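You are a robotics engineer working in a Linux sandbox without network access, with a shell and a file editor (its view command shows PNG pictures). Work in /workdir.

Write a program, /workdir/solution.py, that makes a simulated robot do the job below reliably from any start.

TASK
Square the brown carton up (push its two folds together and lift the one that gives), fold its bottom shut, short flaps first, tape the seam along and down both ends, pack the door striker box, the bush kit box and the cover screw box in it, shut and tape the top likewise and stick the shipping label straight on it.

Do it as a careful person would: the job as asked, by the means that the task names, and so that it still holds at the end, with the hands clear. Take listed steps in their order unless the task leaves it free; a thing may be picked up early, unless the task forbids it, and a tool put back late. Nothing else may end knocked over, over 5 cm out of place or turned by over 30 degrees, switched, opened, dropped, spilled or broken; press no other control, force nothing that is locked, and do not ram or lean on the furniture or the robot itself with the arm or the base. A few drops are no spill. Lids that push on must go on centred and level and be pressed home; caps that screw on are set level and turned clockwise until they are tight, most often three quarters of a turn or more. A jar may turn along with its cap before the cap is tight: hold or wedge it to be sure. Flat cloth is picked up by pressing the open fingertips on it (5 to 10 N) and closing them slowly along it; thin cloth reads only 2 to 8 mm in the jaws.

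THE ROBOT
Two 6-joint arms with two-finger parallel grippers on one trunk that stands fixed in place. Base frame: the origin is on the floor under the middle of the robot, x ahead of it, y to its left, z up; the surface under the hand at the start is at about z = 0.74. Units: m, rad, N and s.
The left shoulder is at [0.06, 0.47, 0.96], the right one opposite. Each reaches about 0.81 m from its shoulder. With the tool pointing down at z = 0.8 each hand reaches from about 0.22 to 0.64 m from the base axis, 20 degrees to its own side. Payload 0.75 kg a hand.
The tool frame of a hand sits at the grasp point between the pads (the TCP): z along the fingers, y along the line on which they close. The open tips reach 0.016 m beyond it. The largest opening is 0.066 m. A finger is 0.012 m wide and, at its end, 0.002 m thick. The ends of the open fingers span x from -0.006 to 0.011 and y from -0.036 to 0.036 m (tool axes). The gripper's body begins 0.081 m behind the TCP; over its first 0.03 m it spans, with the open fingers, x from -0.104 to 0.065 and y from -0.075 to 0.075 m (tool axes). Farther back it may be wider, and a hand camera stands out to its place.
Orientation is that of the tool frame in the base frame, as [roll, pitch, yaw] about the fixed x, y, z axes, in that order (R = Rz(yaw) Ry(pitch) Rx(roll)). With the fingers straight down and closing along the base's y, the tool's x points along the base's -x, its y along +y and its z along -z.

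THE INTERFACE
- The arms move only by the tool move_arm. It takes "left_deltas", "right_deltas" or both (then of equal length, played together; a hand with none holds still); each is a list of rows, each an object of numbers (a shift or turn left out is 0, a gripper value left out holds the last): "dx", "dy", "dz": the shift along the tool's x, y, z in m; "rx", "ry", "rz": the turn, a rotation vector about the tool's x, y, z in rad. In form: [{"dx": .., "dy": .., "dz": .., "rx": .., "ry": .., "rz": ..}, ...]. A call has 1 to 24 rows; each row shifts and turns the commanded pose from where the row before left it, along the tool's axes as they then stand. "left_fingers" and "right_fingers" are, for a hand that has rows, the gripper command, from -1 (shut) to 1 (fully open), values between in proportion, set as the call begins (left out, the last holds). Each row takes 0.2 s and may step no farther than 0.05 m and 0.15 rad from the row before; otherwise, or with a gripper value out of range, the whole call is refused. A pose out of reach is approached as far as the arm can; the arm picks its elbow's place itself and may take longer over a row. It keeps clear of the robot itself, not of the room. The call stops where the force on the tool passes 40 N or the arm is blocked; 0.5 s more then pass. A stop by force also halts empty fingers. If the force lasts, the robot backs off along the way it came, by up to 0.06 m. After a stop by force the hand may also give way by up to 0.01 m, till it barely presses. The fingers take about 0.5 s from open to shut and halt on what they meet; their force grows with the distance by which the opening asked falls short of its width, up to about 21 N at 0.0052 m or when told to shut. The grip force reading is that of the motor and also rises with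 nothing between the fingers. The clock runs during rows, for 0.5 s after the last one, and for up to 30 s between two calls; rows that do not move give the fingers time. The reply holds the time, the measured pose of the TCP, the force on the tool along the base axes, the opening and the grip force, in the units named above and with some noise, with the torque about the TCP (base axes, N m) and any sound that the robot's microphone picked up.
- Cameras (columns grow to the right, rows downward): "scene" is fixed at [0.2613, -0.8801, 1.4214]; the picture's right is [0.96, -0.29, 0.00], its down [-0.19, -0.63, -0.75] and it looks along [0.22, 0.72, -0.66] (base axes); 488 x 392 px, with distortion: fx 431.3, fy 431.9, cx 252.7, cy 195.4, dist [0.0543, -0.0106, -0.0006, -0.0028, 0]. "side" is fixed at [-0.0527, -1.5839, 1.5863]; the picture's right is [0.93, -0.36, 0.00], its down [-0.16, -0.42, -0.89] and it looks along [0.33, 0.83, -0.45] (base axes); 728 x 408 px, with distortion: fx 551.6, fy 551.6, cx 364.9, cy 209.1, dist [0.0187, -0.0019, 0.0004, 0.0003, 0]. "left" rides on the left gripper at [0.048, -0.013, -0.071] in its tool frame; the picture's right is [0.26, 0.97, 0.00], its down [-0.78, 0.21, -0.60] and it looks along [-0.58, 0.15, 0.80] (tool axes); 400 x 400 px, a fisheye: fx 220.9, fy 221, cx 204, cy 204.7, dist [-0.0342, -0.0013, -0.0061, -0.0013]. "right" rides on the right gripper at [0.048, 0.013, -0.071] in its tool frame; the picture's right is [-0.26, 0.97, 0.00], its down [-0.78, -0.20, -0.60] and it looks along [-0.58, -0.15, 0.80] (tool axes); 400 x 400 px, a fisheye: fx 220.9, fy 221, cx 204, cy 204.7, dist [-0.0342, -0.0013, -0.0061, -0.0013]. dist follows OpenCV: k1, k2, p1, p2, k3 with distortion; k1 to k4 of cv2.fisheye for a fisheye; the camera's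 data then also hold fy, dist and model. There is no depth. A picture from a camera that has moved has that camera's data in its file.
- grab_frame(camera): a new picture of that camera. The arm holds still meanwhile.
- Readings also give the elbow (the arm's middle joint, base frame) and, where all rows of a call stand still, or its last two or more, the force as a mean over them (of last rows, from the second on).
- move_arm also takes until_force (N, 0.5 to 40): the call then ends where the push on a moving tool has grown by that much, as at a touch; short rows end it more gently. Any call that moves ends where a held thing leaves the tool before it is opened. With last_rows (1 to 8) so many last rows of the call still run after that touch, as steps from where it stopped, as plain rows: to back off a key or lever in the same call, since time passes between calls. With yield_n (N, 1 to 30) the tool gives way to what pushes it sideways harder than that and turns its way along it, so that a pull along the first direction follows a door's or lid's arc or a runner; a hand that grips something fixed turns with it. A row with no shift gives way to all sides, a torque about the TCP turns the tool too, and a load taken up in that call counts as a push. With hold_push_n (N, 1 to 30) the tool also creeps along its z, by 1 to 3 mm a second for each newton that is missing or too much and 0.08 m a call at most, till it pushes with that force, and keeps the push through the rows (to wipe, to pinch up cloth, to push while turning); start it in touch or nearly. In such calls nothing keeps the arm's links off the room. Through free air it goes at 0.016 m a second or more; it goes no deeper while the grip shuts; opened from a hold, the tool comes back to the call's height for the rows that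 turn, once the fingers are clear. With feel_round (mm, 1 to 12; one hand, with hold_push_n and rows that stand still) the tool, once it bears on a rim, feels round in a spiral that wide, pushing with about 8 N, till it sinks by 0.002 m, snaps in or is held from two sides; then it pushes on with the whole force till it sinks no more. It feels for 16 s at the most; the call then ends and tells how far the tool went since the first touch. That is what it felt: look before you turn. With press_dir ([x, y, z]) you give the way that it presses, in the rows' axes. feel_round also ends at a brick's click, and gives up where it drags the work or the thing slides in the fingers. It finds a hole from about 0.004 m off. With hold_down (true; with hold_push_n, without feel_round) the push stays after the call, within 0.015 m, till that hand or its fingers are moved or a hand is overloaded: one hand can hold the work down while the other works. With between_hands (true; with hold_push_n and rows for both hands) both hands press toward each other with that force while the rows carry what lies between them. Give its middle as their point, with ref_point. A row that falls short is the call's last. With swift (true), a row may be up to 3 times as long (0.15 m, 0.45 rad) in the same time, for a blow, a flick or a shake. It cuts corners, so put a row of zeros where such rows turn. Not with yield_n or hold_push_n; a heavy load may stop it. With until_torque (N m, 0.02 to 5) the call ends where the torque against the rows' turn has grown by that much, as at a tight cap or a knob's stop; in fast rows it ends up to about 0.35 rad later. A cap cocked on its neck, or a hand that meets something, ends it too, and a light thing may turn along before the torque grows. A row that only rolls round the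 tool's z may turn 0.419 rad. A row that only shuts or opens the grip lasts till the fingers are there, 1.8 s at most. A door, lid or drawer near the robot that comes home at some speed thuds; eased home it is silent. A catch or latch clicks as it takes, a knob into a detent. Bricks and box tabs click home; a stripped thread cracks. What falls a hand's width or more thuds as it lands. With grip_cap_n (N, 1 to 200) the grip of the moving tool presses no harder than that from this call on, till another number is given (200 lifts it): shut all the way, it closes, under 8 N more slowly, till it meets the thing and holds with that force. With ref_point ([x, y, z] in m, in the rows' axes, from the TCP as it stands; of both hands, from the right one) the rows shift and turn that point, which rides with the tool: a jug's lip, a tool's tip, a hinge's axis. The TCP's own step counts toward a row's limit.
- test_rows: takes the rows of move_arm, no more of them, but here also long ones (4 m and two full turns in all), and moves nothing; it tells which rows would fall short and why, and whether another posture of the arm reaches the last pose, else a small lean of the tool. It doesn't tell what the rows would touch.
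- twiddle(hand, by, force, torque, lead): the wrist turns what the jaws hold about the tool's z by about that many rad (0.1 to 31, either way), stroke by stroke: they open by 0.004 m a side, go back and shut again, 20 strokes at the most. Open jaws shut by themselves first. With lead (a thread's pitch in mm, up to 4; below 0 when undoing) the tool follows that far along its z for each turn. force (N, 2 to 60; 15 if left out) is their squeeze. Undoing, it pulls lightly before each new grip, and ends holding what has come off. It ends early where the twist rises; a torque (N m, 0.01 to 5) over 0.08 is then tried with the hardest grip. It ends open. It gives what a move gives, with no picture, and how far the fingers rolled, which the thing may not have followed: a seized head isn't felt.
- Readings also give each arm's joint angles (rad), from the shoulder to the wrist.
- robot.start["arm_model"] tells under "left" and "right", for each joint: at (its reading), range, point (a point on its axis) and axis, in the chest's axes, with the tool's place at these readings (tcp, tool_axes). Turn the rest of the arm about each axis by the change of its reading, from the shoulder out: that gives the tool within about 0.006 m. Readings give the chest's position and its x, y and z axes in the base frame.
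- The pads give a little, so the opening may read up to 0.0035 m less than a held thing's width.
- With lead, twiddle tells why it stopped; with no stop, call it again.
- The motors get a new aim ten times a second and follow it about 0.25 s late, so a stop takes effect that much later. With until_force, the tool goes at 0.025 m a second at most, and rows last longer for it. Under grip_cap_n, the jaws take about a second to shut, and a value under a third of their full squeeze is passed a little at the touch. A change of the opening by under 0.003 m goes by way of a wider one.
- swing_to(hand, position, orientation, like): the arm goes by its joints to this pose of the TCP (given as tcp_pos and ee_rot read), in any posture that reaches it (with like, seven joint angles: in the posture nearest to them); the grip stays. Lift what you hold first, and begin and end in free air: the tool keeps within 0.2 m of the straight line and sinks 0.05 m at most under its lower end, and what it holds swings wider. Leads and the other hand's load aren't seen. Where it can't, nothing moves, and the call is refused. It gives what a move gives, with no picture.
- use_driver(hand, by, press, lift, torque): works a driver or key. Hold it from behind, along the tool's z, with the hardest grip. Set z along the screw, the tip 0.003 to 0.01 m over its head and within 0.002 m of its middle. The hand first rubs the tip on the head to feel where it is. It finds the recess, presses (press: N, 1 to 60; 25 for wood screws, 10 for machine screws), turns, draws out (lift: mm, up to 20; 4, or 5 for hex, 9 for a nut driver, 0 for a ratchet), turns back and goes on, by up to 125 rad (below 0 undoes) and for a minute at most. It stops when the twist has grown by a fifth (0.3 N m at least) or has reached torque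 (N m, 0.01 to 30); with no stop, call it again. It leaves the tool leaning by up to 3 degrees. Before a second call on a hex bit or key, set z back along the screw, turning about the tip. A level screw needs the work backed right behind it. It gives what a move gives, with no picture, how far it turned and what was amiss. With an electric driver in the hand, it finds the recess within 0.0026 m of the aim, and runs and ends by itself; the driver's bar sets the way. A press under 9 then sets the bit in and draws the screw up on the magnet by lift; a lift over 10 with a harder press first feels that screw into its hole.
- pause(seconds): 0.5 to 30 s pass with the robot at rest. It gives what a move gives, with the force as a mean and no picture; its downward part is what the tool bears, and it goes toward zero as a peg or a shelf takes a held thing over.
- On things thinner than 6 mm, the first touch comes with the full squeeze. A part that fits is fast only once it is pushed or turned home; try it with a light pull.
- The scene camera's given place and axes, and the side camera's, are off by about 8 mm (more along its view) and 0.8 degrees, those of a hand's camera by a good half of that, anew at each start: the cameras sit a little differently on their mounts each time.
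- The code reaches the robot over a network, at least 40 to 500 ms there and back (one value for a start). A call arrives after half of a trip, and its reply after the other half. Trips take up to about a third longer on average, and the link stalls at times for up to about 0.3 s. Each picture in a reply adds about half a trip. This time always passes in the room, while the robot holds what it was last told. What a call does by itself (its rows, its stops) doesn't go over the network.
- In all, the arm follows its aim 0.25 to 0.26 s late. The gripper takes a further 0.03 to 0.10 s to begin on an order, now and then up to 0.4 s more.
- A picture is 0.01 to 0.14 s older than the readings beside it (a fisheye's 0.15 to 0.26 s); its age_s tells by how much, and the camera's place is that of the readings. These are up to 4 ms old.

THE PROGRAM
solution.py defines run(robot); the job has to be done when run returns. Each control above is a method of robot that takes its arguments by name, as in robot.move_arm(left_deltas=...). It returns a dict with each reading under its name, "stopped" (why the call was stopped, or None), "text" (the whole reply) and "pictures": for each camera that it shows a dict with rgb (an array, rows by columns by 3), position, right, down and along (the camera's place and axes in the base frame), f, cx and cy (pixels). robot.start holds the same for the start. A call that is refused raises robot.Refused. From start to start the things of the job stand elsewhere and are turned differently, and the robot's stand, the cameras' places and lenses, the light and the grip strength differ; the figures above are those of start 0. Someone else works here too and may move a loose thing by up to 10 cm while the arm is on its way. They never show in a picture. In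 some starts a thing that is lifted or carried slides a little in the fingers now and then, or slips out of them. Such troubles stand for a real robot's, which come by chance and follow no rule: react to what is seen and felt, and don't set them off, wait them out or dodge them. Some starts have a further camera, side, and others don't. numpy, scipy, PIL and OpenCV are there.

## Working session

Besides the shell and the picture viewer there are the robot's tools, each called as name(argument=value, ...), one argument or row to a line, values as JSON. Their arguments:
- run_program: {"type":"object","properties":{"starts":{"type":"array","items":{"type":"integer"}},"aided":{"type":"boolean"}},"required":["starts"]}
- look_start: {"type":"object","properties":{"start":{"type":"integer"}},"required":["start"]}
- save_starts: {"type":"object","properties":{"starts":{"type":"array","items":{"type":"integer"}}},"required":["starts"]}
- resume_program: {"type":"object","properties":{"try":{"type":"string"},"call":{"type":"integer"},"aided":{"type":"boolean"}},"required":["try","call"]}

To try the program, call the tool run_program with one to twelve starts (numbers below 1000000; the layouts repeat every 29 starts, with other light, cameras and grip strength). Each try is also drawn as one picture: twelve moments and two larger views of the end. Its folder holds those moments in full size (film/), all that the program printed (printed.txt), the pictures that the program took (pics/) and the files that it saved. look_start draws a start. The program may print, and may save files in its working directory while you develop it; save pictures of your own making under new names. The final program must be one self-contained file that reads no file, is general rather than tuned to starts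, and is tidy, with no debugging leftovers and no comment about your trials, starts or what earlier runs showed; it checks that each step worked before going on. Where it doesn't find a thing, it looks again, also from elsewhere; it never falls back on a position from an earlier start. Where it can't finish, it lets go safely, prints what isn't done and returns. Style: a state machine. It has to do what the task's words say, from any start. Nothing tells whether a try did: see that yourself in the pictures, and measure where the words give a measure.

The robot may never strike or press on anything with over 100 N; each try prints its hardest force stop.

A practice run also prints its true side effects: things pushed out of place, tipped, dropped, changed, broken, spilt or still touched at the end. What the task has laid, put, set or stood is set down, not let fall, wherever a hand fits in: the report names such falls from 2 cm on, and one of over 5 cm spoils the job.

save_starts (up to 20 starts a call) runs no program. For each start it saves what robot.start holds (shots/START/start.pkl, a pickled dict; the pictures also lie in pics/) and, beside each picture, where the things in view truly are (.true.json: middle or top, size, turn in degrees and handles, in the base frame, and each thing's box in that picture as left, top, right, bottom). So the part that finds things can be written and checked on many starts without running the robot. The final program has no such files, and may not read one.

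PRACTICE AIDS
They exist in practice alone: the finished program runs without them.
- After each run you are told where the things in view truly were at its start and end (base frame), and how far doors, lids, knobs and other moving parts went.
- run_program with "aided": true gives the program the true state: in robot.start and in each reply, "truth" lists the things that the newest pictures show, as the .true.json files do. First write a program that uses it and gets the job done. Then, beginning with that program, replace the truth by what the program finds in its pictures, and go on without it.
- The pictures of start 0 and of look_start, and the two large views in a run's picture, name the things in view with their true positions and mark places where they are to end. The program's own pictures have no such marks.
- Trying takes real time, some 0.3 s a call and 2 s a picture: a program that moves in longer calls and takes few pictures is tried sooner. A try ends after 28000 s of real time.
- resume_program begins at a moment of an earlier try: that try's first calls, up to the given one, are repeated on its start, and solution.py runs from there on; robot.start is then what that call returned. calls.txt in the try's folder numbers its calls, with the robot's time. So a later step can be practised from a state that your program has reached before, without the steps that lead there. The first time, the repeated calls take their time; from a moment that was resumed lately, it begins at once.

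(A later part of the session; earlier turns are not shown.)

```bash
cd /workdir; cat src/i_job.py
```

```text
# ---------------------------------------------------------------- the job

SLOTS = dict(zip(BOXES, (-0.063, 0.062, 0.0)))
SHUT = (90, 90, 90, 90)
GOALS = ('square the carton up', 'tape the bottom', *(f'pack the {name}' for name in BOXES), 'tape the top',
         'put the tape gun back', 'stick the label on')


class Job(Lookout):
    """The state machine. Each state checks its own result and returns the next state, or raises Trouble."""

    def __init__(self, robot):
        super().__init__(robot)
        self.both = self.left, self.right
        self.goals, self.packed, self.visits, self.setbacks = list(GOALS), [], Counter(), Counter()
        self.packing_place = self.label_grip = self.box_in_hand = self.failed = None
        self.gun_home = self.gun_grip = self.gun_bias = self.tipping_place = None
        self.gun_lifted, self.flaps_stuck, self.slides = False, False, 0

    @property
    def top(self):
        return self.places[CARTON] + Z * (self.middle + UPRIGHT)

    def each(self, path, *args):
        return {hand: path(hand, *args) for hand in self.both}

    def cost(self, paths, touching=(), gap=OPEN):
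        return sum(self.entry(hand, poses, touching, gap)[1] for hand, poses in paths.items())

    @contextmanager
    def supposing(self, changes):
        """Lets a plan be made for a room in which some things stand elsewhere."""
        room, self.room = self.room, Room({**self.room, **changes})
        try:
            yield
        finally:
            self.room = room

    # ------------------------------------------------------------ getting ready

    def survey(self):
        self.choose_rest(View(self.robot.start['pictures']['scene']))
        self.room['unseen'] = [Block(on_bench(0.6, 0, 0), (0.72, 3, 0.08)), Block(on_bench(0.85, -0.2, 0), (0.4, 0.8, 0.24))]
        self.grip({hand: OPEN for hand in self.both})
        self.search(FLAT_CARTON, spot_flat)
        self.learn_arms()
        views = [self.picture(camera) for camera in self.fixed]
        for camera, view in zip(self.fixed, views):
            view.pose = self.mounts[camera] = mounting(view, self.places[FLAT_CARTON])
        for name in ('leaflet', GUN, 'label', *BOXES):
            self.search(name, self.spotter(name), views)
        self.margin = 0.025
        for name in (GUN, 'label', *BOXES):
            self.sight(name)
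        del self.room['unseen']
        self.packing_place = self.choose_packing_place()
        return self.make_room

    def choose_packing_place(self):
        def cost(place):
            if self.room.space(bulk(CARTON, place)[0]) < 0.02:
                return np.inf
            total = self.cost(self.each(turning_over, STATION, place, self.turning_height(place))) \
                + self.cost(self.each(shifting, place, STATION, UPRIGHT, 0))
            for name, y in SLOTS.items():
                down = slot(place, self.sizes[name], packing_grips(self.sizes[name])[0], y)
                total += self.cost({self.left: [down + Z * 0.2, down]}) + 100 * max(0, self.left.stretch(down + Z * 0.2) - 0.95)
            return total + 30 * place.apart(STATION)[0] + 3 * place.apart(STATION)[1]

        with self.supposing({name: [] for name in (FLAT_CARTON, *BOXES)}):
            return min((on_bench(x, y, h) for x in (0.31, 0.34) for y in (-0.05, -0.03, 0) for h in turns(-16, 9, 8)), key=cost)

    def turning_height(self, place):
        swept = Block(place @ Pose(X * 0.03), (0.24, 0.26, 0.1))
        return 0.165 if self.room.space(swept, but=[CARTON, FLAT_CARTON]) > 0 else 0.23

    def squaring(self, hand, place):
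        ready = lying_hold(hand, place, 2, out=0.012)
        return [ready + Z * 0.06, ready, *(lying_hold(hand, place, a) for a in (2, 30, 72)), *standing_up(hand, place, STANDING)]

    def can_square(self, place, space):
        with self.supposing({name: [] for name in (FLAT_CARTON, *BOXES)}):
            return abs(place.yaw + np.pi / 2) < 16 * DEG and 0.345 < place.p[0] < 0.47 \
                and self.room.space(bulk(FLAT_CARTON, place)[0]) > space and self.cost(self.each(self.squaring, place), ['bench'], 0) < 16

    def choose_squaring_place(self):
        """The place nearest to the flat carton's own where it can be squared up."""
        now = self.places[FLAT_CARTON]
        if self.can_square(now, 0.008) and self.can_square(now - Y * 0.005, 0):
            return now
        options = [on_bench(x, y, yaw) for x in (0.38, 0.41, 0.44) for y in np.arange(-0.22, -0.02, 0.015) for yaw in turns(-100, -79, 10)]
        options.sort(key=lambda place: place.apart(now)[0] + 0.1 * place.apart(now)[1] + 0.25 * abs(place.yaw + np.pi / 2))
        for slack, place in product((0.015, 0.005), options):
            if all(self.can_square(place + d * slack, 0.015) for d in (-Y, X, Y * 0.5)):
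                return place
        raise Trouble('there is no room to square the carton up')

    def sliding_way(self, start, goal):
        """Places by which the flat carton slides to a goal past the things that stay."""
        centre = Pose(X * HALF_WIDE)
        far, turn = (start @ centre).apart(goal @ centre)
        way, count = [start], int(max(far / 0.02, turn / (8 * DEG))) + 1
        for left in range(count, 1, -1):
            wish = (way[-1] @ centre).toward(goal @ centre, 1 / left) @ centre.inv
            way.append(max((wish + vec(x, y, 0) for x, y in product((-0.02, -0.01, 0, 0.01, 0.02), repeat=2)),
                           key=lambda place: 5 * min(self.room.space(bulk(FLAT_CARTON, place)[0], [FLAT_CARTON, *BOXES]), 0.015)
                           + 5 * min((place @ centre).p[0], 0.36) - place.apart(wish)[0]))
        return way + [goal]

    def make_room(self):
        """Takes the boxes out of the way of the carton and the hands, then slides the flat carton into place."""
        start, goal = self.places[FLAT_CARTON], self.choose_squaring_place()
        way = self.sliding_way(start, goal)
        zone = [bulk(FLAT_CARTON, place)[0].footprint() for place in way] + [Block(STATION, (0.2, 0.33, 0.1)).footprint()]
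        zone += [Block(STATION.toward(self.packing_place, s), (0.2, 0.29, 0.1)).footprint() for s in (0.5, 1)]
        zone += [self.shape(hand, hand.solve(lying_hold(hand, goal, a, out=0.012)), 0) for hand in self.both for a in (2, 72)]
        zone = np.vstack(zone)
        in_the_way = [name for name in BOXES if self.room[name][0].distance(zone) < 0.008]
        if self.park(in_the_way + [name for name in self.awkward_boxes() if name not in in_the_way], zone):
            return self.make_room
        if in_the_way:
            raise Trouble(f'the {in_the_way[0]} cannot be put aside')
        if goal is start:
            return self.square_up
        self.slide(way)
        return self.make_room

    def best_grip(self, hand, name, place, grips):
        """The grip that suits a box at a place best: (cost, grip)."""
        def cost(grip):
            path = [place @ grip + Z * 0.06, place @ grip]
            return self.cost({hand: path}, ['bench', name], self.jaws(name)) + 60 * max(0, hand.stretch(path[0]) - 0.95) \
                + 10 * abs(grip.R[0, 1]) + 40 * abs(grip(TIP)[0]) + 2 * grip.R[2, 2]

        if self.room['label'][1].distance(Block(place, self.sizes[name]).footprint()) < 0.004:
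            return np.inf, None
        return min(((cost(grip), grip) for grip in grips(self.sizes[name])), key=first)

    def jaws(self, name):
        return min(OPEN, self.sizes[name][1] + 0.022)

    def packable(self, name, place, gone=()):
        with self.supposing({**{n: [] for n in (FLAT_CARTON, name, *gone)}, CARTON: [Block(self.packing_place, (0.18, 0.25, 0.18))]}):
            return self.best_grip(self.left, name, place, packing_grips)[0] < 2.5

    def awkward_boxes(self):
        """The boxes that the left hand could not pack from where they stand, in whatever order."""
        gone = list(self.packed)
        for name in (*BOXES, *BOXES):
            if name not in gone and self.packable(name, self.places[name], gone):
                gone.append(name)
        return [name for name in BOXES if name not in gone]

    def parking_places(self, name, zone):
        def space(place):
            block = Block(place, self.sizes[name] + (0, 0.02, 0))
            ground = block.footprint()
            return min(block.distance(zone), self.room.space(block, [name]), ground[:, 0].min() - 0.235, 0.42 - ground[:, 1].max())

        options = [on_bench(x, y, yaw) for x in np.arange(0.3, 0.59, 0.02) for y in np.arange(0.1, 0.37, 0.02) for yaw in turns(-90, 1, 45)]
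        spaces = [(space(place), place) for place in options]
        spaces.sort(key=lambda s: s[1].apart(self.places[name])[0] - 10 * min(s[0], 0.04))
        free = [place for room, place in spaces if room > 0.01]
        yield from (place for place in free if self.packable(name, place, BOXES))
        if self.room[name][0].distance(zone) < 0.008:
            yield from free

    def passing_places(self, name, _zone):
        """Free places, on the bench or on the flat carton, from which the left hand can take a box over."""
        flat = self.places[FLAT_CARTON]
        for yaw, y, x in product((-20, 20, 55, 90), np.arange(0.06, -0.21, -0.03), (0.36, 0.32, 0.4, 0.44, 0.52)):
            place = on_bench(x, y, yaw * DEG)
            if flat and (np.abs(flat.inv(place.p) - X * HALF_WIDE) < (0.155, 0.095, 1)).all():
                place += Z * 0.011
            elif self.room.space(Block(place, self.sizes[name]), [name]) < 0.02:
                continue
            if max(norm(place.p - hand.shoulder) for hand in self.both) < 0.72 \
                    and self.best_grip(self.left, name, place, fetching_grips)[0] < 6:
                yield place

    def park(self, names, zone):
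        """Moves one of some boxes to a better place; False if none can be moved.
        One that only the right hand reaches is passed over first, one that is hemmed in is shoved free."""
        hemmed_in = list(names)
        for hand, places in ((self.left, self.parking_places), (self.right, self.passing_places)):
            plans = [(*self.best_grip(hand, name, self.places[name], fetching_grips), name) for name in hemmed_in]
            for _, grip, name in sorted((plan for plan in plans if plan[0] < np.inf), key=first):
                if hand is self.left:
                    hemmed_in.remove(name)
                held = aligned(grip)
                for goal in (place @ Pose(R=rz(turn)) for place in places(name, zone) for turn in (0, np.pi)):
                    if self.cost({hand: [goal @ held + Z * 0.07, goal @ held]}, ['bench', FLAT_CARTON, name], self.jaws(name)) < 3:
                        self.pick(hand, name, lambda size: [grip])
                        self.set_down(hand, name, goal, held)
                        return True
        return any(self.shove_free(name) for name in hemmed_in)

    def set_down(self, hand, name, goal, grip):
        self.enter({hand: [goal @ grip + Z * 0.07, goal @ grip]}, ['bench', FLAT_CARTON])
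        self.go({hand: [goal @ grip + Z * 0.015, (goal @ grip).pushing(-2 * Z)]}, 0.08)
        self.release(hand, self.jaws(name))
        self.note(name, goal)
        self.go({hand: goal @ grip + Z * 0.06})

    def shove_free(self, name):
        """Shoves a box to where there is more room; False if it cannot be done."""
        def space(place):
            block = Block(place, self.sizes[name])
            return min(self.room.space(block, [name]), 0.025) + min(self.room['label'][0].distance(block.footprint()), 0.08) \
                - 0.2 * norm(place.p - STATION.p - Y * 0.2)

        now = space(self.sight(name))
        return self.push(name, self.shoving_plans(name, np.zeros(3), self.sizes[name] / 2, lambda end: space(end) - now))

    def pick(self, hand, name, grips):
        """Takes a box after a last look from close by, and returns the hand's pose in the box's frame."""
        for _ in range(5):
            place = self.places[name]
            cost, grip = self.best_grip(hand, name, place, grips)
            if cost == np.inf:
                raise Trouble(f'the {name} cannot be gripped where it is')
            self.enter({hand: [place @ grip + Z * 0.06, place @ grip]}, ['bench', name], {hand: OPEN})
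            if not self.measure(name, [self.picture(hand.side)]):
                self.sight(name)
            elif self.places[name].near(place, 0.008, 6):
                break
        else:
            raise Trouble(f'the {name} does not keep its place')
        place, size = self.places[name], self.sizes[name]
        self.go({hand: place @ grip + Z * 0.03}, grips={hand: self.jaws(name)})
        self.settle(hand)
        self.go({hand: place @ grip}, 0.06)
        self.grip({hand: 0})
        if abs(hand.gap - size[1] + 0.001) > 0.005:
            raise Trouble(f'the fingers missed the {name}')
        grip = aligned(grip)
        ends = [vec(s * (size[0] - size[1]) / 2, 0, size[2] / 2) for s in (-1, 1)]
        hand.carry(balls(grip.inv, rod(*ends, size[1] * 0.55, 3)), (0.15, grip.inv(0, 0, 0)))
        self.room[name], self.box_in_hand = [], (hand, name, place, grip)
        self.go({hand: hand.aim + Z * 0.06})
        return grip

    def release(self, hand, gap):
        hand.push, self.box_in_hand = np.zeros(3), None
        hand.carry()
        self.grip({hand: gap})

    def push_plan(self, hand, name, places, spot, inward, force):
        """The best way for a hand to go along with a spot on a thing's edge: (cost, path)."""
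        if max(norm(place(spot) - hand.shoulder) for place in places) < 0.79:
            for dip, roll in LOW_AIMS:
                path = edge_push(hand, places, spot, inward, dip, roll, force)
                if path and max(map(hand.stretch, path)) < 0.985:
                    cost = self.cost({hand: path}, ['bench', name], 0)
                    if cost < 4:
                        return cost, path
        return np.inf, None

    def clamping_plans(self, way, force):
        """Ways to take the flat carton along between two hands on opposite edges, as far as they reach."""
        grips = [(axis, a, b) for axis, span in ((0, 0.09), (1, 0.15)) for a in np.arange(-span, span + 0.01, 0.03)
                 for b in (a, a - 0.06, a + 0.06) if abs(b) < span + 0.01]
        for count in range(len(way), 1, -2):
            places, options = way[:count], []
            for (axis, a, b), sign in product(grips, (1, -1)):
                out, along = np.eye(3)[axis] * sign, np.eye(3)[1 - axis]
                edge = out * (FLAT_HALF - 0.003)
                spots = X * HALF_WIDE + edge + along * a, X * HALF_WIDE - edge + along * b
                in_slot = axis and min(abs(abs(a) - 0.035), abs(abs(b) - 0.035)) < 0.015
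                if not in_slot and all(place(spots[0])[1] > place(spots[1])[1] - 0.03 for place in places):
                    far = max(norm(place(spot) - hand.shoulder) for place in places for hand, spot in zip(self.both, spots))
                    options.append((max(far, 0.7) + 0.2 * abs(a - b) + 0.1 * abs(a + b) + 0.02 * axis, spots, out))
< truncated lines 275-619 >
...     raise Trouble('the tape does not take on the carton')

    def roll_to(self, y):
        """Rolls along the seam at the height at which the roller was felt to bear."""
        _, start, level = self.roller_at()
        self.heard = ''
        self.go({self.right: [self.roller(along, level, 0, Y - 13 * Z) for along in (start + 0.005, y)]}, 0.035)
        self.say('roll')  # DEV
        if 'rip' not in self.heard or 'snap' in self.heard:
            raise Trouble('the tape does not run on along the seam')

    def tape_seam(self):
        """The roller rounds the edges without pressure. Half-way, the tape holds the flaps and the left hand makes way."""
        left, right, roller = self.left, self.right, self.roller
        self.go({right: [roller(-ON_WALL - 0.006, 0.026, 56), roller(-0.11, 0.028, 0)]}, 0.05)
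        self.allow_for_slip()
        self.go({right: [roller(-0.093, 0.024, 0), roller(-0.093, 0.012, 0, Y - 10 * Z)]}, 0.04)
        self.say('land')  # DEV
        self.roll_to(0)
        if not self.flaps_stuck:
            self.go({left: left.aim.pushing() + Z * 0.02}, 0.05)
            self.go({left: side_hold(self.top) + Z * 0.02}, 0.1, {left: 0.003})
            self.go({left: side_hold(self.top).pushing(-HOLDING * Z)}, 0.05)
            self.flaps_stuck = True
        self.roll_to(0.103)
        return self.tape_far_end

    def tape_far_end(self):
        right, roller, beyond, tilt = self.right, self.roller, ON_WALL + 0.006, FAR_LEG[0][1]
        self.go({right: [roller(0.103, 0.026, -5), roller(0.108, 0.028, tilt), roller(beyond, 0.026, tilt)]}, 0.06)
        self.heard = ''
        for force in (7.5, 9.5):
            self.allow_for_slip()
            self.go({right: roller(beyond, *FAR_LEG[0])}, 0.04)
            self.settle(right)
            self.say('round')  # DEV
            wall = self.bear_on_end(ON_WALL, FAR_LEG[:1], 3 - force)
            self.bear_on_end(wall, FAR_LEG, -force)
            if self.heard:
                break
            self.bear_on_end(beyond, FAR_LEG[-1:], 0)
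        return self.lay_gun_down if 'snap' in self.heard else self.cut_tape

    def cut_tape(self):
        """Tips the blade onto the tape; failing that, draws the tape over it."""
        for y, tilt, force in ((ON_WALL, -38, 5), (ON_WALL + 0.005, -33, 8), (0.15, -35, 0), (0.18, -35, 0), (0.22, -35, 0)):
            self.bear_on_end(y, [(-0.046, tilt)], -force)
            if 'snap' in self.heard:
                self.bear_on_end(y + 0.012, [(-0.046, tilt)], 0)
                return self.lay_gun_down
        raise Trouble('the tape was not heard to part')

    def lay_gun_down(self):
        right, lying, roller = self.right, self.tipping_place, self.roller
        _, y, z = self.roller_at()
        clear = np.sign(y) * 0.025 * (z < 0)
        away = roller(np.clip(y + clear, -0.2, 0.15), 0.045, np.interp(y, (-ON_WALL, ON_WALL), (56, -15)))
        self.go({right: [right.aim.pushing() + self.top.R @ Y * clear, away, roller(-0.2, 0.045, 56)]}, 0.1)
        with suppress(Trouble):
            self.allow_for_slip()
        grip = self.gun_grip
        self.go({right: [tipped(lying, 90) @ grip + Z * 0.03, tipped(lying, 90) @ grip]}, 0.08)
        self.bear_gun(False)
        self.tip_gun(range(80, -1, -10))
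        self.leave_gun(lying)
        return self.check_tape if self.flaps_stuck else self.take_gun

    def right_gun(self):
        """Finds a gun that has left the fingers and brings it, step by step, to lie as it is gripped."""
        right, (place, rest) = self.right, self.sight_fallen_gun()
        if rest is HUB_UP and any(place.near(good, 0.06, 25) for good in (CLEARING, self.gun_home, self.tipping_place)):
            self.note(GUN, place)
            return self.check_tape if self.flaps_stuck else self.take_gun
        ways = flipping_ways(place) if rest is HUB_DOWN and place.near(CLEARING, 0.06, 25) else clearing_ways(place, rest)
        back, up = Pose(-Z * 0.05), Z * 1.3 * self.room[GUN][0].half[2]
        paths = [[way[0] @ back + up, way[0] @ back, *way] for way in ways]
        with self.supposing({GUN: []}):
            path = next((path for most in (5, 15) for path in paths if self.cost({right: path}, ['bench']) < most), paths[0])
            goals = self.entries({right: path}, ['bench'])
        self.travel(goals)
        self.go({right: path[1:3]}, 0.08)
        self.grip({right: 0})
        self.go({right: path[3:]}, 0.08)
        self.snap()  # DEV
        self.grip({right: OPEN})
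        self.go({right: [path[-1] @ back, path[-1] @ back + Z * 0.05]}, 0.04)
        return self.right_gun

    def check_tape(self):
        self.go({self.left: self.left.aim.pushing() + Z * 0.05}, 0.06)
        self.grip({self.left: OPEN})
        self.sight_carton(SHUT)
        self.enter(self.each(facing_end, self.top))
        contrast = tape_contrast([*self.views, *map(self.picture, HANDS)], self.top)
        print('   contrast', *('%.0f' % (c * 100) for c in contrast))  # DEV
        if (contrast < 0.07).any() or np.isnan(contrast).mean() > 0.3:
            raise Trouble('the tape has a gap')
        self.flaps_stuck = False
        self.achieve('tape the top' if self.packed else 'tape the bottom')
        return self.put_gun_back if self.packed else self.turn_over

    def put_gun_back(self):
        self.grip_gun()
        self.slide_gun(back=True)
        if not self.gun_lies_at(self.gun_home):
            raise Trouble('the tape gun is not back in its place')
        self.achieve('put the tape gun back')
        return self.make_room_for_label

    # ------------------------------------------------------------ packing

    def turn_over(self):
        """One hand is open and one shut, so that the carton is borne at three points and cannot swing round."""
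        end = self.packing_place
        self.clamp_along(self.each(turning_over, self.places[CARTON], end, self.turning_height(end)), end, 0.003)
        self.middle, self.opening = UPRIGHT, np.pi - self.opening
        return self.pack

    def lies_inside(self, name):
        """Whether the left hand's camera sees the colour of a box on the carton's floor."""
        carton = self.places[CARTON]
        floor = carton(level_grid((-0.07, -0.105), (0.07, 0.105), 0.002, 0.035))
        looks = (self.look(self.left, carton.p, 0.33, slope, [CARTON]) for slope in (88, 75))
        for view in chain([self.picture(LEFT)], looks):
            print('   inside', view.sample(colour_mask(view, BOXES[name][0]), floor).sum())  # DEV
            if view.sample(colour_mask(view, BOXES[name][0]), floor).sum() > 40:
                return True
        return False

    def pack(self):
        left, carton = self.left, self.sight_carton((0, 0, 0, 0))
        self.travel({self.right: self.rest[self.right]})
        waiting = [name for name in BOXES if name not in self.packed]
        cost, name = min(((max(self.best_grip(left, name, self.places[name], packing_grips)[0], 2.5), name) for name in waiting), key=first)
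        if cost > 6:
            if not self.park(waiting, Block(carton, (0.2, 0.29, 0.1)).footprint()):
                raise Trouble(f'the {name} cannot be taken from where it is')
            return self.pack
        grip = self.pick(left, name, packing_grips)
        down = slot(carton, self.sizes[name], grip, SLOTS[name])
        with self.supposing({CARTON: []}):
            goals = self.entries({left: [down + Z * 0.2, down]}, ['bench'])
        self.travel(goals)
        self.settle(left)
        self.go({left: down + Z * 0.04}, 0.08)
        self.move({left: down}, 0.03)
        self.release(left, min(OPEN, self.sizes[name][1] + 0.012))
        self.go({left: [down + Z * 0.03, down + Z * 0.2]}, 0.08)
        if not self.lies_inside(name):
            raise Trouble(f'the {name} is not in the carton')
        self.packed.append(name)
        self.achieve(f'pack the {name}')
        return self.set_at_station if len(self.packed) == len(BOXES) else self.pack

    # ------------------------------------------------------------ labelling

    def label_plan(self, place):
        """The best way to label a carton that stands at a place: (cost, grip, the left hand's way to peel the label)."""
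        top, plans = place + Z * 2 * UPRIGHT, []
        with self.supposing({CARTON: bulk(CARTON, place, self.height)}):
            for skew, roll in product((-30, -45, -60, -72), (90, -90)):
                grip = label_grip(skew, roll)
                cost = self.cost({self.left: laying(top, grip)}, [CARTON], 0) + abs(skew + 45) / 30
                for tilt in (20, 30, 40):
                    path = peeling(self.places['label'], grip, tilt)
                    plans.append((cost + self.cost({self.left: path}, ['label'], 0.03) + tilt / 10 - 2, grip, path))
        return min(plans, key=first)

    def make_room_for_label(self):
        now = self.places[CARTON]
        if self.label_plan(now)[0] > 4:
            others = [STATION + vec(x, y, 0) for x, y in ((-0.03, -0.03), (-0.04, -0.08), (-0.02, -0.13), (0.04, -0.08))]
            place = min([now] + [p for p in others if self.room.space(bulk(CARTON, p)[0], [CARTON]) > 0.04],
                        key=lambda p: self.label_plan(p)[0] + 30 * p.apart(now)[0])
            if place is not now:
                self.clamp_along(self.each(shifting, now, place, self.middle, 10), place)
                self.sight_carton(SHUT)
        return self.take_label

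    def take_label(self):
        left = self.left
        self.sight('label')
        _, self.label_grip, path = self.label_plan(self.places[CARTON])
        self.enter({left: path}, ['label'], {left: 0.03})
        self.go({left: path[1]})
        self.settle(left)
        self.go({left: path[2]}, 0.04)
        self.grip({left: 0})
        self.go({left: path[3:]}, 0.04)
        left.carry(balls(self.label_grip.inv, np.c_[np.vstack(drooping_label_faces(Pose(), 0.02)), np.zeros(16)]))
        return self.lay_label

    def lay_label(self):
        """Measures how the label hangs in the fingers, lays it on the carton and hands it over to the right hand."""
        left, right, top = self.left, self.right, self.top
        self.enter({left: laying(top, self.label_grip), right: watching(top)}, [CARTON], {right: OPEN})
        view, held = self.picture(RIGHT), left.at @ self.label_grip.inv

        def slip(v):
            return put(LABEL_END, LABEL_END + v[:3], rz(v[3]))

        fit = Fit([view], 'white', lambda v: drooping_label_faces(held @ slip(v) @ Pose(R=rx(v[4])), v[5]),
                  (0, 0, 0, 0, 0, 0.018), (0.008, 0.008, 0.002, 0.15, 0.05, 0.008))
        print('   label', fit.share, fit.counts, fit.values.round(4))  # DEV
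        if fit.share < 0.5:
            raise Trouble('the label is not in the fingers')
        path = laying(top, slip(fit.values * (1, 1, 0, 1, 0, 0)).inv @ self.label_grip)
        self.go({left: path[1]}, 0.05)
        self.settle(left)
        self.go({left: path[2]}, 0.03)
        self.go({right: pat(top, 0.04, 0.03)}, grips={right: 0.036})
        self.go({right: [pat(top, 0.04, 0, 5), pat(top, 0.04, 0.012), pat(top, 0.02, 0.012), pat(top, 0.02, 0, 5)]}, 0.05)
        self.release(left, 0.008)
        self.go({left: path[3]}, 0.03)
        self.go({left: path[4]})
        return self.press_label

    def press_label(self):
        top = self.top
        for x in np.linspace(0.045, -0.045, 10):
            self.go({self.right: [self.right.aim.pushing() + Z * 0.01, pat(top, x, 0.01), pat(top, x, 0, 6), pat(top, x, 0, 6)]}, 0.06)
        self.go({self.right: [pat(top, -0.045, 0.03), watching(top)[0]]}, grips={self.right: OPEN})
        view = self.picture(RIGHT)
        self.sight_carton(SHUT)
        seat = label_seat(self.top) - Z * FEEDER[2]
        fit, place = fit_place([view], 'white', label_faces, seat)
        print('   stuck', fit.share, place.apart(seat), self.robot.T.get('shipping label'))  # DEV
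        if fit.share < 0.6 or place.apart(seat)[1] > 6 * DEG:
            raise Trouble('the label does not lie flat and straight')
        self.stand_back()
        self.achieve('stick the label on')
        return None

    # ------------------------------------------------------------ the machine

    def achieve(self, goal):
        if goal in self.goals:
            self.goals.remove(goal)
            self.visits.clear()
            self.setbacks.clear()

    def let_go(self, hands):
        """Puts a box back that is still held, and takes some hands off the work."""
        if self.box_in_hand and self.box_in_hand[0].gap > 0.02:
            self.set_down(*self.box_in_hand)
        self.move({hand: hand.aim.pushing() for hand in hands})
        for hand in hands:
            self.release(hand, min(hand.gap + 0.02, OPEN))
        self.move({hand: hand.aim @ Pose(-Z * 0.045) + Z * 0.02 for hand in hands}, 0.05)
        self.grip({hand: OPEN for hand in hands})

    def recover(self):
        """Frees the hands, finds what was lost and chooses the state from which to try again."""
        failed = self.failed
        if self.gun_lifted and self.right.gap > 0.012:
            return self.lay_gun_down
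        self.gun_lifted = False
        if failed in (self.take_gun, self.tape_near_end, self.tape_seam, self.tape_far_end, self.cut_tape, self.lay_gun_down, self.right_gun):
            self.let_go([self.right])
            return self.right_gun if self.gun_home else self.take_gun
        self.let_go(self.both)
        for name in (GUN, *BOXES):
            if self.room.get(name) == [] and name not in self.packed:
                self.sight(name)
        if failed in (self.make_room, self.square_up):
            self.sight(FLAT_CARTON)
            return self.make_room
        if failed in (self.break_creases, self.fold_short_flaps, self.fold_long_flaps):
            return self.set_at_station
        return {self.check_tape: self.take_gun, self.lay_label: self.take_label}.get(failed, failed)

    def give_up(self):
        if self.gun_lifted:
            with suppress(Exception):
                self.lay_gun_down()
        with suppress(Exception):
            self.let_go(self.both)
            self.stand_back()

    def step(self, state):
        name = state.__name__
        self.visits[name] += 1
        if self.visits[name] > 16 or self.setbacks[name] > 3:
            return self.give_up
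        try:
            return state()
        except Exception as trouble:
            print(f'{name}: {trouble}')
            self.trouble()  # DEV
            self.setbacks[name] += 1
            if state != self.recover:
                self.failed = state
            return self.recover

    def run(self):
        state = self.survey
        while state:
            state = self.step(state)
        print(f"Not done: {', '.join(self.goals)}." if self.goals else 'The job is done.')


def run(robot):
    Job(robot).run()
```

```bash
cd /workdir; sed -n 275,620p src/i_job.py
```

```text
            for _, spots, out in sorted(options, key=first)[:12]:
                paths = {hand: self.push_plan(hand, FLAT_CARTON, places, spot, out * hand.sign, force)[1]
                         for hand, spot in zip(self.both, spots)}
                if all(paths.values()):
                    yield paths, places[-1]

    def shoving_plans(self, name, middle, half, gain):
        """Ways to shove a thing straight ahead with one hand, those that gain most first."""
        place, options = self.places[name], []
        room = min(self.room.space(Block(place @ Pose(middle), half * 2), [name]), 0.008)
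        for quarter, slant, far in product(turns(0, 360, 90), turns(-24, 25, 12), (0.06, 0.04, 0.02)):
            inward, ahead = rz(quarter) @ X, rz(quarter + slant) @ X
            end = place @ Pose(ahead * far)
            if gain(end) > 0.005 and self.room.space(Block(end @ Pose(middle), half * 2), [name]) >= room - 0.001:
                spot = middle - ahead * abs(half @ inward) / np.cos(slant)
                options.append((0.02 * abs(slant) - gain(end), end, spot, inward))
        for (_, end, spot, inward), hand in product(sorted(options, key=first), self.both):
            path = self.push_plan(hand, name, [place, end], spot, inward, 0.5)[1]
            if path:
                yield {hand: path}, end

    def push(self, name, plans):
        """Carries out the first of some plans to push a thing; False if there is none."""
        paths, end = next(plans, (None, None))
        if paths:
            self.enter(paths, ['bench', name], {hand: 0 for hand in paths})
            self.go({hand: path[1] + Z * 0.006 for hand, path in paths.items()}, 0.08)
            self.settle(*paths)
            self.go({hand: path[1:] for hand, path in paths.items()}, 0.05)
            self.note(name, end)
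            self.grip({hand: OPEN for hand in paths})
            self.sight(name)
        return bool(paths)

    def slide(self, way):
        """Slides the flat carton along a way; where two hands cannot take it, one shoves it toward them.
        Each time that it has to be done again, the hands squeeze a little harder."""
        middle = X * HALF_WIDE
        handy = STATION.p + vec(0.04, -0.04, 0)

        def gain(end):
            return norm(way[0](middle) - handy) - norm(end(middle) - handy)

        self.slides += 1
        clamping = self.clamping_plans(way, min(3 + 1.5 * self.slides, 9))
        if not self.push(FLAT_CARTON, chain(clamping, self.shoving_plans(FLAT_CARTON, middle, FLAT_HALF, gain))):
            raise Trouble('the flat carton is out of reach')

    # ------------------------------------------------------------ squaring up

    def held_opening(self):
        """How far the carton is open, in degrees, from the distance between the fingers in its two folds."""
        half = norm(self.left.at(TIP) - self.right.at(TIP)) / 2 - 0.0015
        return np.arccos(np.clip((half ** 2 - HALF_LONG ** 2 - HALF_WIDE ** 2) / (2 * HALF_LONG * HALF_WIDE), -1, 1)) / DEG

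    def push_folds(self, place, offset):
        """Pushes the two folds together and lifts the one that gives.
        It gives only where the fingers bear level with the creases, so they first feel for the bench."""
        def holds(*args, **more):
            return {hand: lying_hold(hand, place, *args, **more) + Z * lift[hand] for hand in self.both}

        lift = {hand: BENCH + 0.001 - lying_hold(hand, place, 2)(TIP)[2] for hand in self.both}
        self.go({hand: [pose + Z * 0.006, pose.pushing(-5 * Z)] for hand, pose in holds(2, out=0.012).items()}, 0.06)
        lift = {hand: hand.at(TIP)[2] - BENCH + more for hand, more in zip(self.both, (-0.001, offset - 0.002))}
        levels = {hand: pose(TIP)[2] for hand, pose in holds(2).items()}
        for _ in range(4):
            self.go(holds(2, out=0.008), 0.05)
            self.go(holds(2, 3), 0.03)
            miss = {hand: hand.at(TIP)[2] - level for hand, level in levels.items()}
            print('   miss', *('%.1f' % (m * 1e3) for m in miss.values()))  # DEV
            if abs(miss[self.right]) < 0.0007 and abs(miss[self.left]) < 0.001:
                break
            lift = {hand: lift[hand] - 0.8 * miss[hand] for hand in self.both}
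        self.go({hand: [holds(2, force)[hand] for force in (8, 14, 19)] for hand in self.both})
        for opening, force in SQUARING:
            self.go(holds(opening, force), 0.05)
            print('%.0f' % self.held_opening(), end=' \n'[opening == 72])  # DEV
            if opening >= 30 and self.held_opening() > opening + 16:
                raise Trouble('the fingers have slipped off the folds')
            if opening == 30 and self.held_opening() < 22:
                self.go({hand: [holds(2, 12)[hand], holds(2, 3)[hand], holds(2, out=0.012)[hand]] for hand in self.both}, 0.05)
                raise Trouble('the carton stays flat')

    def square_up(self):
        place = self.places[FLAT_CARTON]
        with self.supposing({FLAT_CARTON: []}):
            self.enter(self.each(self.squaring, place), ['bench'], {hand: 0 for hand in self.both})
        if not self.measure(FLAT_CARTON, [self.picture(camera) for camera in (LEFT, RIGHT, 'scene')]):
            self.sight(FLAT_CARTON)
        if self.places[FLAT_CARTON].apart(place)[0] > 0.008:
            return self.make_room
        place = self.places[FLAT_CARTON]
        self.push_folds(place, (0.0005, 0.002, -0.001, 0.0012)[self.setbacks['square_up'] % 4])
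        self.note(FLAT_CARTON, None)
        self.go(self.each(standing_up, place, STANDING), 0.08)
        self.middle, self.opening = BOTTOM_UP, np.pi / 2
        self.note(CARTON, STANDING)
        return self.break_creases

    def break_creases(self):
        """Bends the walls on past square, so far that they spring back to it."""
        asked = 90
        while self.held_opening() < 124 and asked < 155:
            asked += min(15, 128 - self.held_opening())
            self.go(self.each(standing_hold, STANDING, asked, 3), 0.04)
        self.wait(3)
        self.go({hand: [standing_hold(hand, STANDING, a) for a in (120, 105, 90)] + [standing_hold(hand, STANDING, 90, out=0.035)]
                 for hand in self.both}, 0.04)
        self.go({hand: hand.aim + Z * 0.04 for hand in self.both}, grips={hand: OPEN for hand in self.both})
        return self.set_at_station

    def set_at_station(self):
        for _ in range(3):
            place = self.sight_carton((0, 0, 0, 0))
            self.achieve('square the carton up')
            if place.near(STATION, 0.012, 4):
                return self.fold_short_flaps
            self.clamp_along(self.each(shifting, place, STATION, self.middle, 10 if self.packed else 6), STATION)
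        raise Trouble('the carton does not come to stand where it can be taped')

    def clamp_along(self, paths, end, right_gap=OPEN):
        with self.supposing({CARTON: []}):
            goals = self.entries(paths)
        self.grip({self.left: OPEN, self.right: right_gap})
        self.travel(goals)
        self.go({hand: path[1] for hand, path in paths.items()})
        self.settle(*self.both)
        self.go({hand: path[2:] for hand, path in paths.items()}, 0.055)
        self.note(CARTON, end)

    # ------------------------------------------------------------ folding shut

    def fold_short_flaps(self):
        """Both at once, and far down, so that they stay nearly level."""
        top = self.top
        paths = {hand: [short_flap(hand, top, 0, 0.035)] + [short_flap(hand, top, a) for a in (*range(0, 121, 15), 133)]
                 for hand in self.both}
        self.grip({hand: 0 for hand in self.both})
        with self.supposing({CARTON: []}):
            goals = self.entries(paths)
        self.travel(goals)
        self.go({hand: path[1:] for hand, path in paths.items()}, 0.07)
        self.wait(10)
        self.snap()  # DEV
        self.go({hand: path[-2:4:-1] + [path[5] + Z * 0.07 - top.R @ Y * hand.sign * 0.08] for hand, path in paths.items()}, 0.08)
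        self.grip({hand: OPEN for hand in self.both})
        self.sight_carton((0, 82, 0, 82))
        return self.fold_long_flaps

    def fold_long_flaps(self):
        top, left, right = self.top, self.left, self.right
        self.grip({left: 0.04, right: OPEN})
        with self.supposing({CARTON: []}):
            goals = self.entries({right: [wedge(top, 0.12), wedge(top, 0)], left: pinching(left, top)})
        self.travel(goals)
        self.go({left: pinching(left, top)[1:3], right: [wedge(top, 0.06), wedge(top, 0.025)]}, 0.1)
        self.settle(left, right)
        self.take_flap(left)
        self.snap()  # DEV
        self.go({right: wedge(top, -0.018)}, 0.05)
        self.go({left: [pinch(left, top, a).pushing(-3 * Z) for a in (15, 30, 45, 55)]}, 0.08)
        self.snap()  # DEV
        self.go({right: wedge(top, 0.12)}, 0.1, {right: 0.04})
        self.go({left: [pinch(left, top, a).pushing(-3 * Z) for a in (70, 80)]}, 0.08)
        with self.supposing({CARTON: []}):
            goals = self.entries({right: pinching(right, top)})
        self.travel(goals)
        self.go({right: pinching(right, top)[1:3]}, 0.1)
        self.settle(right)
        self.take_flap(right)
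        angles = (15, 30, 45, 60, 70, 80)
        self.go({right: [pinch(right, top, a).pushing(-Z) for a in angles],
                 left: [pinch(left, top, 80).pushing(-3 * Z * (1 - a / 80)) for a in angles]}, 0.08)
        self.wait(4)
        self.snap()  # DEV
        self.go({left: [pinch(left, top, a) for a in (68, 55)]}, 0.1)
        self.grip({left: 0.02})
        self.go({left: [pinch(left, top, 48, 0.05), pinch(left, top, 48, 0.06) + Z * 0.05]}, 0.1)
        self.flaps = vec(45, 85, 80, 85) * DEG
        self.note(CARTON, self.places[CARTON])
        self.enter({left: [seam_hold(top, 35, 0.03) + Z * 0.03, seam_hold(top, 90), side_hold(top)]}, [CARTON], {left: OPEN})
        self.go({left: seam_hold(top, 35, 0.03)})
        self.go({left: [seam_hold(top, a, 0, force) for a, force in ((45, 0), (60, 3), (75, 5), (80, 5))]}, 0.05)
        self.snap()  # DEV
        self.grip({right: 0.008})
        self.go({right: pinch(right, top, 78, 0.06)}, 0.1)
        self.go({left: seam_hold(top, 90, 0, 15), right: pinch(right, top, 78, 0.1) + Z * 0.05}, 0.06)
        return self.take_gun

    def take_flap(self, hand):
        self.grip({hand: 0})
        print('   flap gap', hand.gap)  # DEV
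        if not 0.001 < hand.gap < 0.008:
            raise Trouble('the fingers missed the flap')

    # ------------------------------------------------------------ taping

    def roller(self, y, z, tilt, push=(0, 0, 0)):
        return (gun_on_seam(self.top, y, z, tilt) @ self.gun_grip).pushing(self.top.R @ push)

    def roller_at(self):
        return self.top.inv(self.right.at(self.right.bears_at))

    @contextmanager
    def level_wrist(self):
        """Keeps the right forearm from rolling while the wrist passes through straight."""
        self.right.stride[3] = 0.01
        try:
            yield
        finally:
            self.right.stride[3] = self.right.stride[0]

    def choose_tipping_place(self):
        """Where the lying gun can be rolled onto its roll by bending the wrist alone."""
        def cost(option):
            heading, far, lying = option
            with self.level_wrist():
                effort = self.cost({self.right: [tipped(lying, a) @ GUN_GRIP for a in range(0, 91, 15)]}, ['bench', GUN], 0.02)
            gun = balls(lying, GUN_BALLS)
            space = min(self.room.distance(gun, ['bench', GUN]), Block(STATION, (0.16, 0.6, 0.1)).distance(gun))
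            return effort + abs(heading + 15) / 10 + 30 * abs(far - 0.53) + 500 * max(0, 0.015 - space)

        foot = vec(*self.right.foot(self.right.shoulder)[:2], BENCH + GUN_HEIGHT + GUN_GRIP.p[2])
        return min(((heading, far, put(GUN_GRIP.p, foot + rz(heading * DEG) @ X * far, rz((heading + 92) * DEG)))
                    for heading in (-38, -32, -25, -15, -5) for far in (0.5, 0.53)), key=cost)[2]

    def gun_posture(self, pose):
        for turn in turns(0, 41, 4):
            for q in self.right.solutions(Pose(pose.p, rz(turn) @ pose.R)):
                if q[4] > 0 and q[5] > 0:
                    return q
        raise Trouble('the tape gun is out of reach')

    def bear_gun(self, lifted):
        inward = self.gun_grip.inv
        load = (0.65, inward(0.01, 0, 0)) if lifted else (0.2, np.zeros(3))
        self.right.carry(balls(inward, GUN_BALLS), load, inward(ROLLER if lifted else HUB))
        self.gun_lifted = lifted

    def grip_gun(self):
        """Grips the lying gun by its handle after a last look from close by, and returns its frame."""
        right = self.right
        self.grip({right: OPEN})
        for _ in range(5):
            place = self.places[GUN]
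            self.travel({right: self.gun_posture((place + Z * (GUN_HEIGHT + 0.09)) @ GUN_GRIP)})
            if not self.measure(GUN, [self.picture(RIGHT)]):
                self.sight(GUN)
            elif self.places[GUN].near(place, 0.01, 10):
                break
        else:
            raise Trouble('the tape gun does not keep its place')
        gun = self.places[GUN] + Z * GUN_HEIGHT
        self.go({right: [gun @ GUN_GRIP + Z * 0.06, gun @ GUN_GRIP]}, 0.08, {right: 0.05})
        self.settle(right)
        self.grip({right: 0})
        if abs(right.gap - 0.02) > 0.005:
            raise Trouble('the fingers missed the tape gun')
        self.gun_grip, self.room[GUN] = GUN_GRIP + (gun.inv(right.at.p) - GUN_GRIP.p) * (1, 0, 1), []
        self.bear_gun(False)
        return gun

    def leave_gun(self, gun):
        self.release(self.right, 0.05)
        self.note(GUN, on_bench(*flat_values(gun)))
        self.go({self.right: self.right.aim + Z * 0.09}, grips={self.right: OPEN})
        if not self.measure(GUN, [self.picture(RIGHT)]):
            self.sight(GUN)

    def slide_gun(self, back):
        """Slides the lying gun from its own place to the tipping place, or back. It is drawn clear before it turns."""
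        drawn = self.gun_home @ Pose(-X * 0.03)
        way = [self.gun_home, drawn, put(HUB, drawn(HUB), self.tipping_place.R), self.tipping_place][::-1 if back else 1]
        self.go({self.right: [gun @ self.gun_grip for gun in way[1:]]}, 0.08)
        self.leave_gun(way[-1])

    def gun_lies_at(self, gun):
        return self.places[GUN].near(gun - Z * GUN_HEIGHT, 0.025, 12)

    def see_gun(self):
        """The gun's frame in the hand, as that hand's camera has it."""
        seen = gun_in_hand(self.picture(RIGHT), GUN_GRIP)
        if seen is None:
            raise Trouble('the tape gun sits askew in the fingers')
        return seen

    def allow_for_slip(self):
        self.gun_grip = (self.see_gun() @ self.gun_bias).inv
        self.bear_gun(True)

    def tip_gun(self, angles):
        """Rolls the gun on the rim of its roll. The rows step over the posture in which the wrist is straight."""
        right = self.right
        with self.level_wrist():
            track = self.tracks({right: [tipped(self.tipping_place, a) @ self.gun_grip for a in angles]}, 0.08)[right]
        coarse = [right.goal, *map(first, track)]
        fine = np.linspace(coarse[:-1], coarse[1:], 12, axis=1).reshape(-1, 6)
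        bends = np.round((fine[:, 4] + right.trim[4]) / 0.14)
        if not self.play({right: [(q,) for q in fine[np.diff(bends, append=np.inf) != 0]]}):
            raise Trouble('the tape gun does not tip')

    def take_gun(self):
        """Slides the gun to where it can be tipped, grips it afresh and rolls it up onto its roll."""
        left, right = self.left, self.right
        if not left.busy:
            hold = side_hold(self.top)
            self.enter({left: [hold + Z * 0.05, hold]}, [CARTON], {left: 0.003})
            self.go({left: [hold, hold.pushing(-HOLDING * Z)]}, 0.06)
        self.sight_carton((88, 90, 88, 90))
        if not (self.gun_home and self.gun_lies_at(self.tipping_place)):
            gun = self.grip_gun()
            self.gun_home, self.tipping_place = self.gun_home or gun, self.choose_tipping_place()
            self.slide_gun(back=False)
        self.grip_gun()
        self.go({right: self.tipping_place @ self.gun_grip}, 0.05)
        self.gun_bias = self.see_gun().inv @ self.gun_grip.inv
        self.say('grasp', 0)  # DEV
        self.tip_gun(range(10, 91, 10))
        self.bear_gun(True)
        self.go({right: [right.aim + Z * 0.03, self.roller(-0.19, -0.025, 56)]}, 0.07)
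        self.allow_for_slip()
        self.say('up')  # DEV
        return self.tape_near_end

    def bear_on_end(self, y, stages, force):
        """Presses the roller on an end wall at y through stages of (z, tilt), while the left hand
        holds the carton against it. Returns the y at which the roller bears."""
        hold = self.left.aim.pushing(self.top.R @ vec(0, -np.clip(force, -5, 5), -HOLDING))
        self.go({self.right: [self.roller(y, *stage, vec(0, 1, 0.15) * force) for stage in stages], self.left: [hold] * len(stages)}, 0.035)
        self.say('roll')  # DEV
        return self.roller_at()[1]

    def tape_near_end(self):
        """Presses harder and harder till the tape is heard to take, then rolls up the wall where it was felt."""
        self.heard = ''
        self.go({self.right: self.roller(-ON_WALL - 0.007, *NEAR_LEG[0])}, 0.05)
        self.settle(self.right)
        for force in range(3, 16, 2):
            wall = self.bear_on_end(-ON_WALL, NEAR_LEG[:1], force)
            if 'rip' in self.heard:
                edge = self.bear_on_end(wall, NEAR_LEG, 7)
                self.bear_on_end(edge - 0.004, NEAR_LEG[-1:], 0)
                self.note(CARTON, self.places[CARTON] @ Pose(Y * np.clip(wall + ON_WALL - 0.002, -0.012, 0.012)))
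                return self.tape_seam
        raise Trouble('the tape does not take on the carton')
```

```bash
cd /workdir; cat src/g_look.py
```

```text
LOOKS = {GUN: ('red', lying_gun_faces), 'label': ('white', label_faces)}


class Lookout(Mover):
    """A body that looks for the things of the job and keeps track of where they are."""

    def __init__(self, robot):
        super().__init__(robot)
        self.fixed = [camera for camera in ('scene', 'side') if camera in robot.start['pictures']]
        self.mounts, self.places, self.views = {}, {}, []
        self.sizes = {name: size for name, (_, size) in BOXES.items()}
        self.middle, self.opening, self.flaps = None, FLAT, np.zeros(4)

    def note(self, name, place):
        """Records where a thing stands; with None, that it is in the hands."""
        self.places[name] = place
        if place is None:
            self.room[name] = []
        else:
            self.room[name] = [Block(place, self.sizes[name])] if name in BOXES else bulk(name, place, self.height)

    @property
    def height(self):
        return 0 if self.middle is None else self.middle + LONG_HINGE + CARD / 2 + FLAP * max(np.cos(self.flaps).max(), 0)

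    def picture(self, camera):
        if camera in HANDS:
            self.wait(0.5)
        robot_shape = np.vstack([self.shape(hand, hand.q) for hand in self.hands.values()])
        view = View(self.robot.grab_frame(camera=camera)['pictures'][camera], self.hands.get(camera), robot_shape)
        view.pose = self.mounts.get(camera, view.pose)
        return view

    def viewpoints(self, hand, target, distance, slope, but=()):
        """Postures from which a hand's camera sees a point, the handiest first."""
        home, options = hand.heading(target), []
        free_sight = axes(vec(-0.22, -0.06 * hand.sign, 0.97), x=X).T
        for side, rise, roll, far in product((0, -30, 30, -60, 60), (0, -15, 15, -30, 30), (0, -45, 45, -100, 100), (1, 1.3)):
            sight = aim(home + side, slope + rise, roll)
            lens = target - sight[:, 2] * distance * far
            for q in hand.solutions(put(hand.lens.p, lens, sight @ free_sight)) if slope + rise >= 25 else []:
                options.append((abs(side) / 50 + abs(rise) / 12 + 3 * far + 0.5 * np.abs(q - hand.goal).sum(), q, lens))
        for _, q, lens in sorted(options, key=first):
            others = self.shape(self.other(hand)) if self.other(hand).busy else None
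            if abs(q[4]) > 0.35 and self.clearance(hand, q, others) > self.margin + 0.01 \
                    and self.room.distance(rod(lens, target, 0, 12)[:-2], ('bench', 'unseen', *but)) > 0.005:
                yield q

    def look(self, hand, target, distance, slope, but=()):
        q = next(self.viewpoints(hand, target, distance, slope, but), None)
        if q is not None:
            self.travel({hand: q})
        return self.picture(hand.side)

    def nearest_hand(self, point):
        return min(self.hands.values(), key=lambda hand: norm(point - hand.shoulder) + hand.busy)

    def stand_back(self):
        self.travel({hand: q for hand, q in self.rest.items() if not hand.busy})

    def sweep(self, ys=(0.0, 0.25, -0.25, -0.55)):
        """Pictures of the bench from one place after the other."""
        self.stand_back()
        yield from map(self.picture, self.fixed)
        for y, x in product(ys, (0.35, 0.58)):
            target = vec(x, y, BENCH)
            yield self.look(self.nearest_hand(target), target, 0.4, 55, but=self.room)

    def search(self, name, spot, first=()):
        """Finds a thing, looking again and from elsewhere if need be."""
        for view in chain(first, self.sweep()):
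            place = spot(view)
            if place is not None:
                self.note(name, place)
                return place
        raise Trouble(f'the {name} is nowhere to be seen')

    def choose_rest(self, view):
        """Rest postures that hide least of the bench from a fixed camera."""
        bench = level_grid((0.27, -0.65), (0.7, 0.4), 0.04, BENCH).reshape(-1, 3)

        def seen(hand, q):
            view.cover = balls(view.pose.inv, self.shape(hand, q))
            return view.shows(bench).mean() + 0.02 * q[0]

        for hand, rest in self.rest.items():
            self.rest[hand] = max((np.r_[a, rest[1:]] for a in (0.4, 0, -0.4, -0.8, -1.2)), key=lambda q: seen(hand, q))

    def spotter(self, name):
        if name in BOXES:
            return lambda view: spot_box(view, *BOXES[name], self.room.get(GUN, []))
        return {FLAT_CARTON: spot_flat, GUN: spot_gun, 'label': spot_label, 'leaflet': spot_leaflet}[name]

    def measure(self, name, views):
        """Fits a thing in close views, at its known place or else where it is spotted; True if it is there."""
        for guess in chain([self.places[name]], map(self.spotter(name), views)):
            if guess is None:
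                continue
            if name in BOXES:
                colour, upright = BOXES[name]
                fits = [(*fit_place(views, colour, lambda p: cuboid(p, size), guess), size) for size in (upright, upright[[0, 2, 1]])]
                fit, place, size = fits[int(fits[1][0].share > fits[0][0].share + 0.15)]
            elif name == FLAT_CARTON:
                fit, place = fit_flat(views, guess)
            else:
                fit, place = fit_place(views, *LOOKS[name], guess)
            if fit.share > 0.6 and fit.doubt[:2].max() < 0.004:
                if name in BOXES:
                    self.sizes[name] = size
                self.note(name, place)
                return True
        return False

    def sight(self, name):
        """Goes and measures where a thing lies."""
        for _ in range(3):
            if self.places.get(name) is not None:
                flat = name == FLAT_CARTON
                target = self.places[name](HALF_WIDE * flat, 0, FEEDER[2] if name == 'label' else 0.02)
                hands = self.hands.values() if flat else [self.nearest_hand(target)]
                distance = {FLAT_CARTON: 0.33, GUN: 0.27}.get(name, 0.2)
                if self.measure(name, [self.look(hand, target, distance, 60, but=[name]) for hand in hands]):
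                    return self.places[name]
            self.search(name, self.spotter(name))
        raise Trouble(f'the {name} cannot be measured')

    def sight_fallen_gun(self):
        """Goes and finds the gun's place and rest after it has left the fingers."""
        self.room[GUN] = [Block(on_bench(0.5, -0.6, 0), (0.56, 0.7, 0.16))]
        for view in self.sweep((-0.5, -0.75, -0.25, 0.1)):
            for slope, spot in product((70, 50), (p for p in red_spots(view, 0.001) if norm(p - self.right.shoulder) < 0.72)):
                found = fallen_gun(self.look(self.right, spot, 0.38, slope, [GUN]))
                if found:
                    self.room[GUN] = [Block(found[0], (0.31, 0.12, balls(found[1], GUN_BALLS)[:, 2:].sum(1).max()))]
                    return found
        raise Trouble('the tape gun is nowhere to be seen')

    def learn_arms(self):
        """Finds the errors of both arms from pictures of the flat carton."""
        place, views = self.places[FLAT_CARTON], []
        for hand in self.hands.values():
            target = place(HALF_WIDE, 0, 0) - Y * hand.sign * 0.04
            postures = most_telling(hand, list(self.viewpoints(hand, target, 0.28, 65, but=[FLAT_CARTON])), 7)
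            while postures:
                postures.sort(key=lambda q: -np.abs(q - hand.goal).sum())
                self.travel({hand: postures.pop()})
                views.append(self.picture(hand.side))
            self.travel({hand: self.rest[hand]})
        fit, place = calibrate(views, place, (45, 25, 12, 6, 3))
        fit, place = calibrate(views, right_way_round(views, place), (45, 25, 12, 6, 3, 3))
        if np.sort(fit.shares)[1] < 0.7:
            for hand in self.hands.values():
                hand.set_errors(np.zeros(16))
            raise Trouble('the pictures of the flat carton do not agree')
        self.note(FLAT_CARTON, place)

    def measure_carton(self, views, loose):
        """Fits the standing carton: its place, how square it is and, within `loose`, its upper flaps."""
        def faces(place, opening=self.opening, flaps=self.flaps):
            lower = np.full(4, 0 if self.middle > UPRIGHT else np.pi / 2)
            return carton_faces(place + Z * self.middle, opening, flaps, lower)

        known = self.places[CARTON]
        spotted = (match(v, colour_mask(v, 'brown'), faces, known.p, 0.16, known.yaw + turns(-60, 61, 6), 0.005, 0.02)[1]
                   for v in views[::-1])
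        for guess in chain([known], spotted):
            fit = Fit(views, 'brown', lambda v: faces(on_bench(*v[:3]), v[3], v[4:]),
                      np.r_[flat_values(guess), self.opening, self.flaps], [0.03, 0.03, 0.2, 0.15] + [loose] * 4,
                      (24, 12, 6, 3, 3))
            if fit.share > 0.6:
                self.opening, self.flaps = fit.values[3], fit.values[4:]
                self.note(CARTON, on_bench(*fit.values[:3]))
                return True
        return False

    def sight_carton(self, flaps, loose=0.05):
        """Goes and measures the standing carton, whose upper flaps should be at about these angles."""
        for slope in (45, 60):
            self.flaps = np.array(flaps) * DEG
            self.note(CARTON, self.places[CARTON])
            target = self.places[CARTON](0, 0, self.height / 2)
            self.views = [self.look(hand, target, 0.33, slope, but=[CARTON]) for hand in self.hands.values() if not hand.busy]
            self.views.append(self.picture('scene'))
            if self.measure_carton(self.views, loose):
                return self.places[CARTON]
        raise Trouble('the carton does not stand as it should')
```

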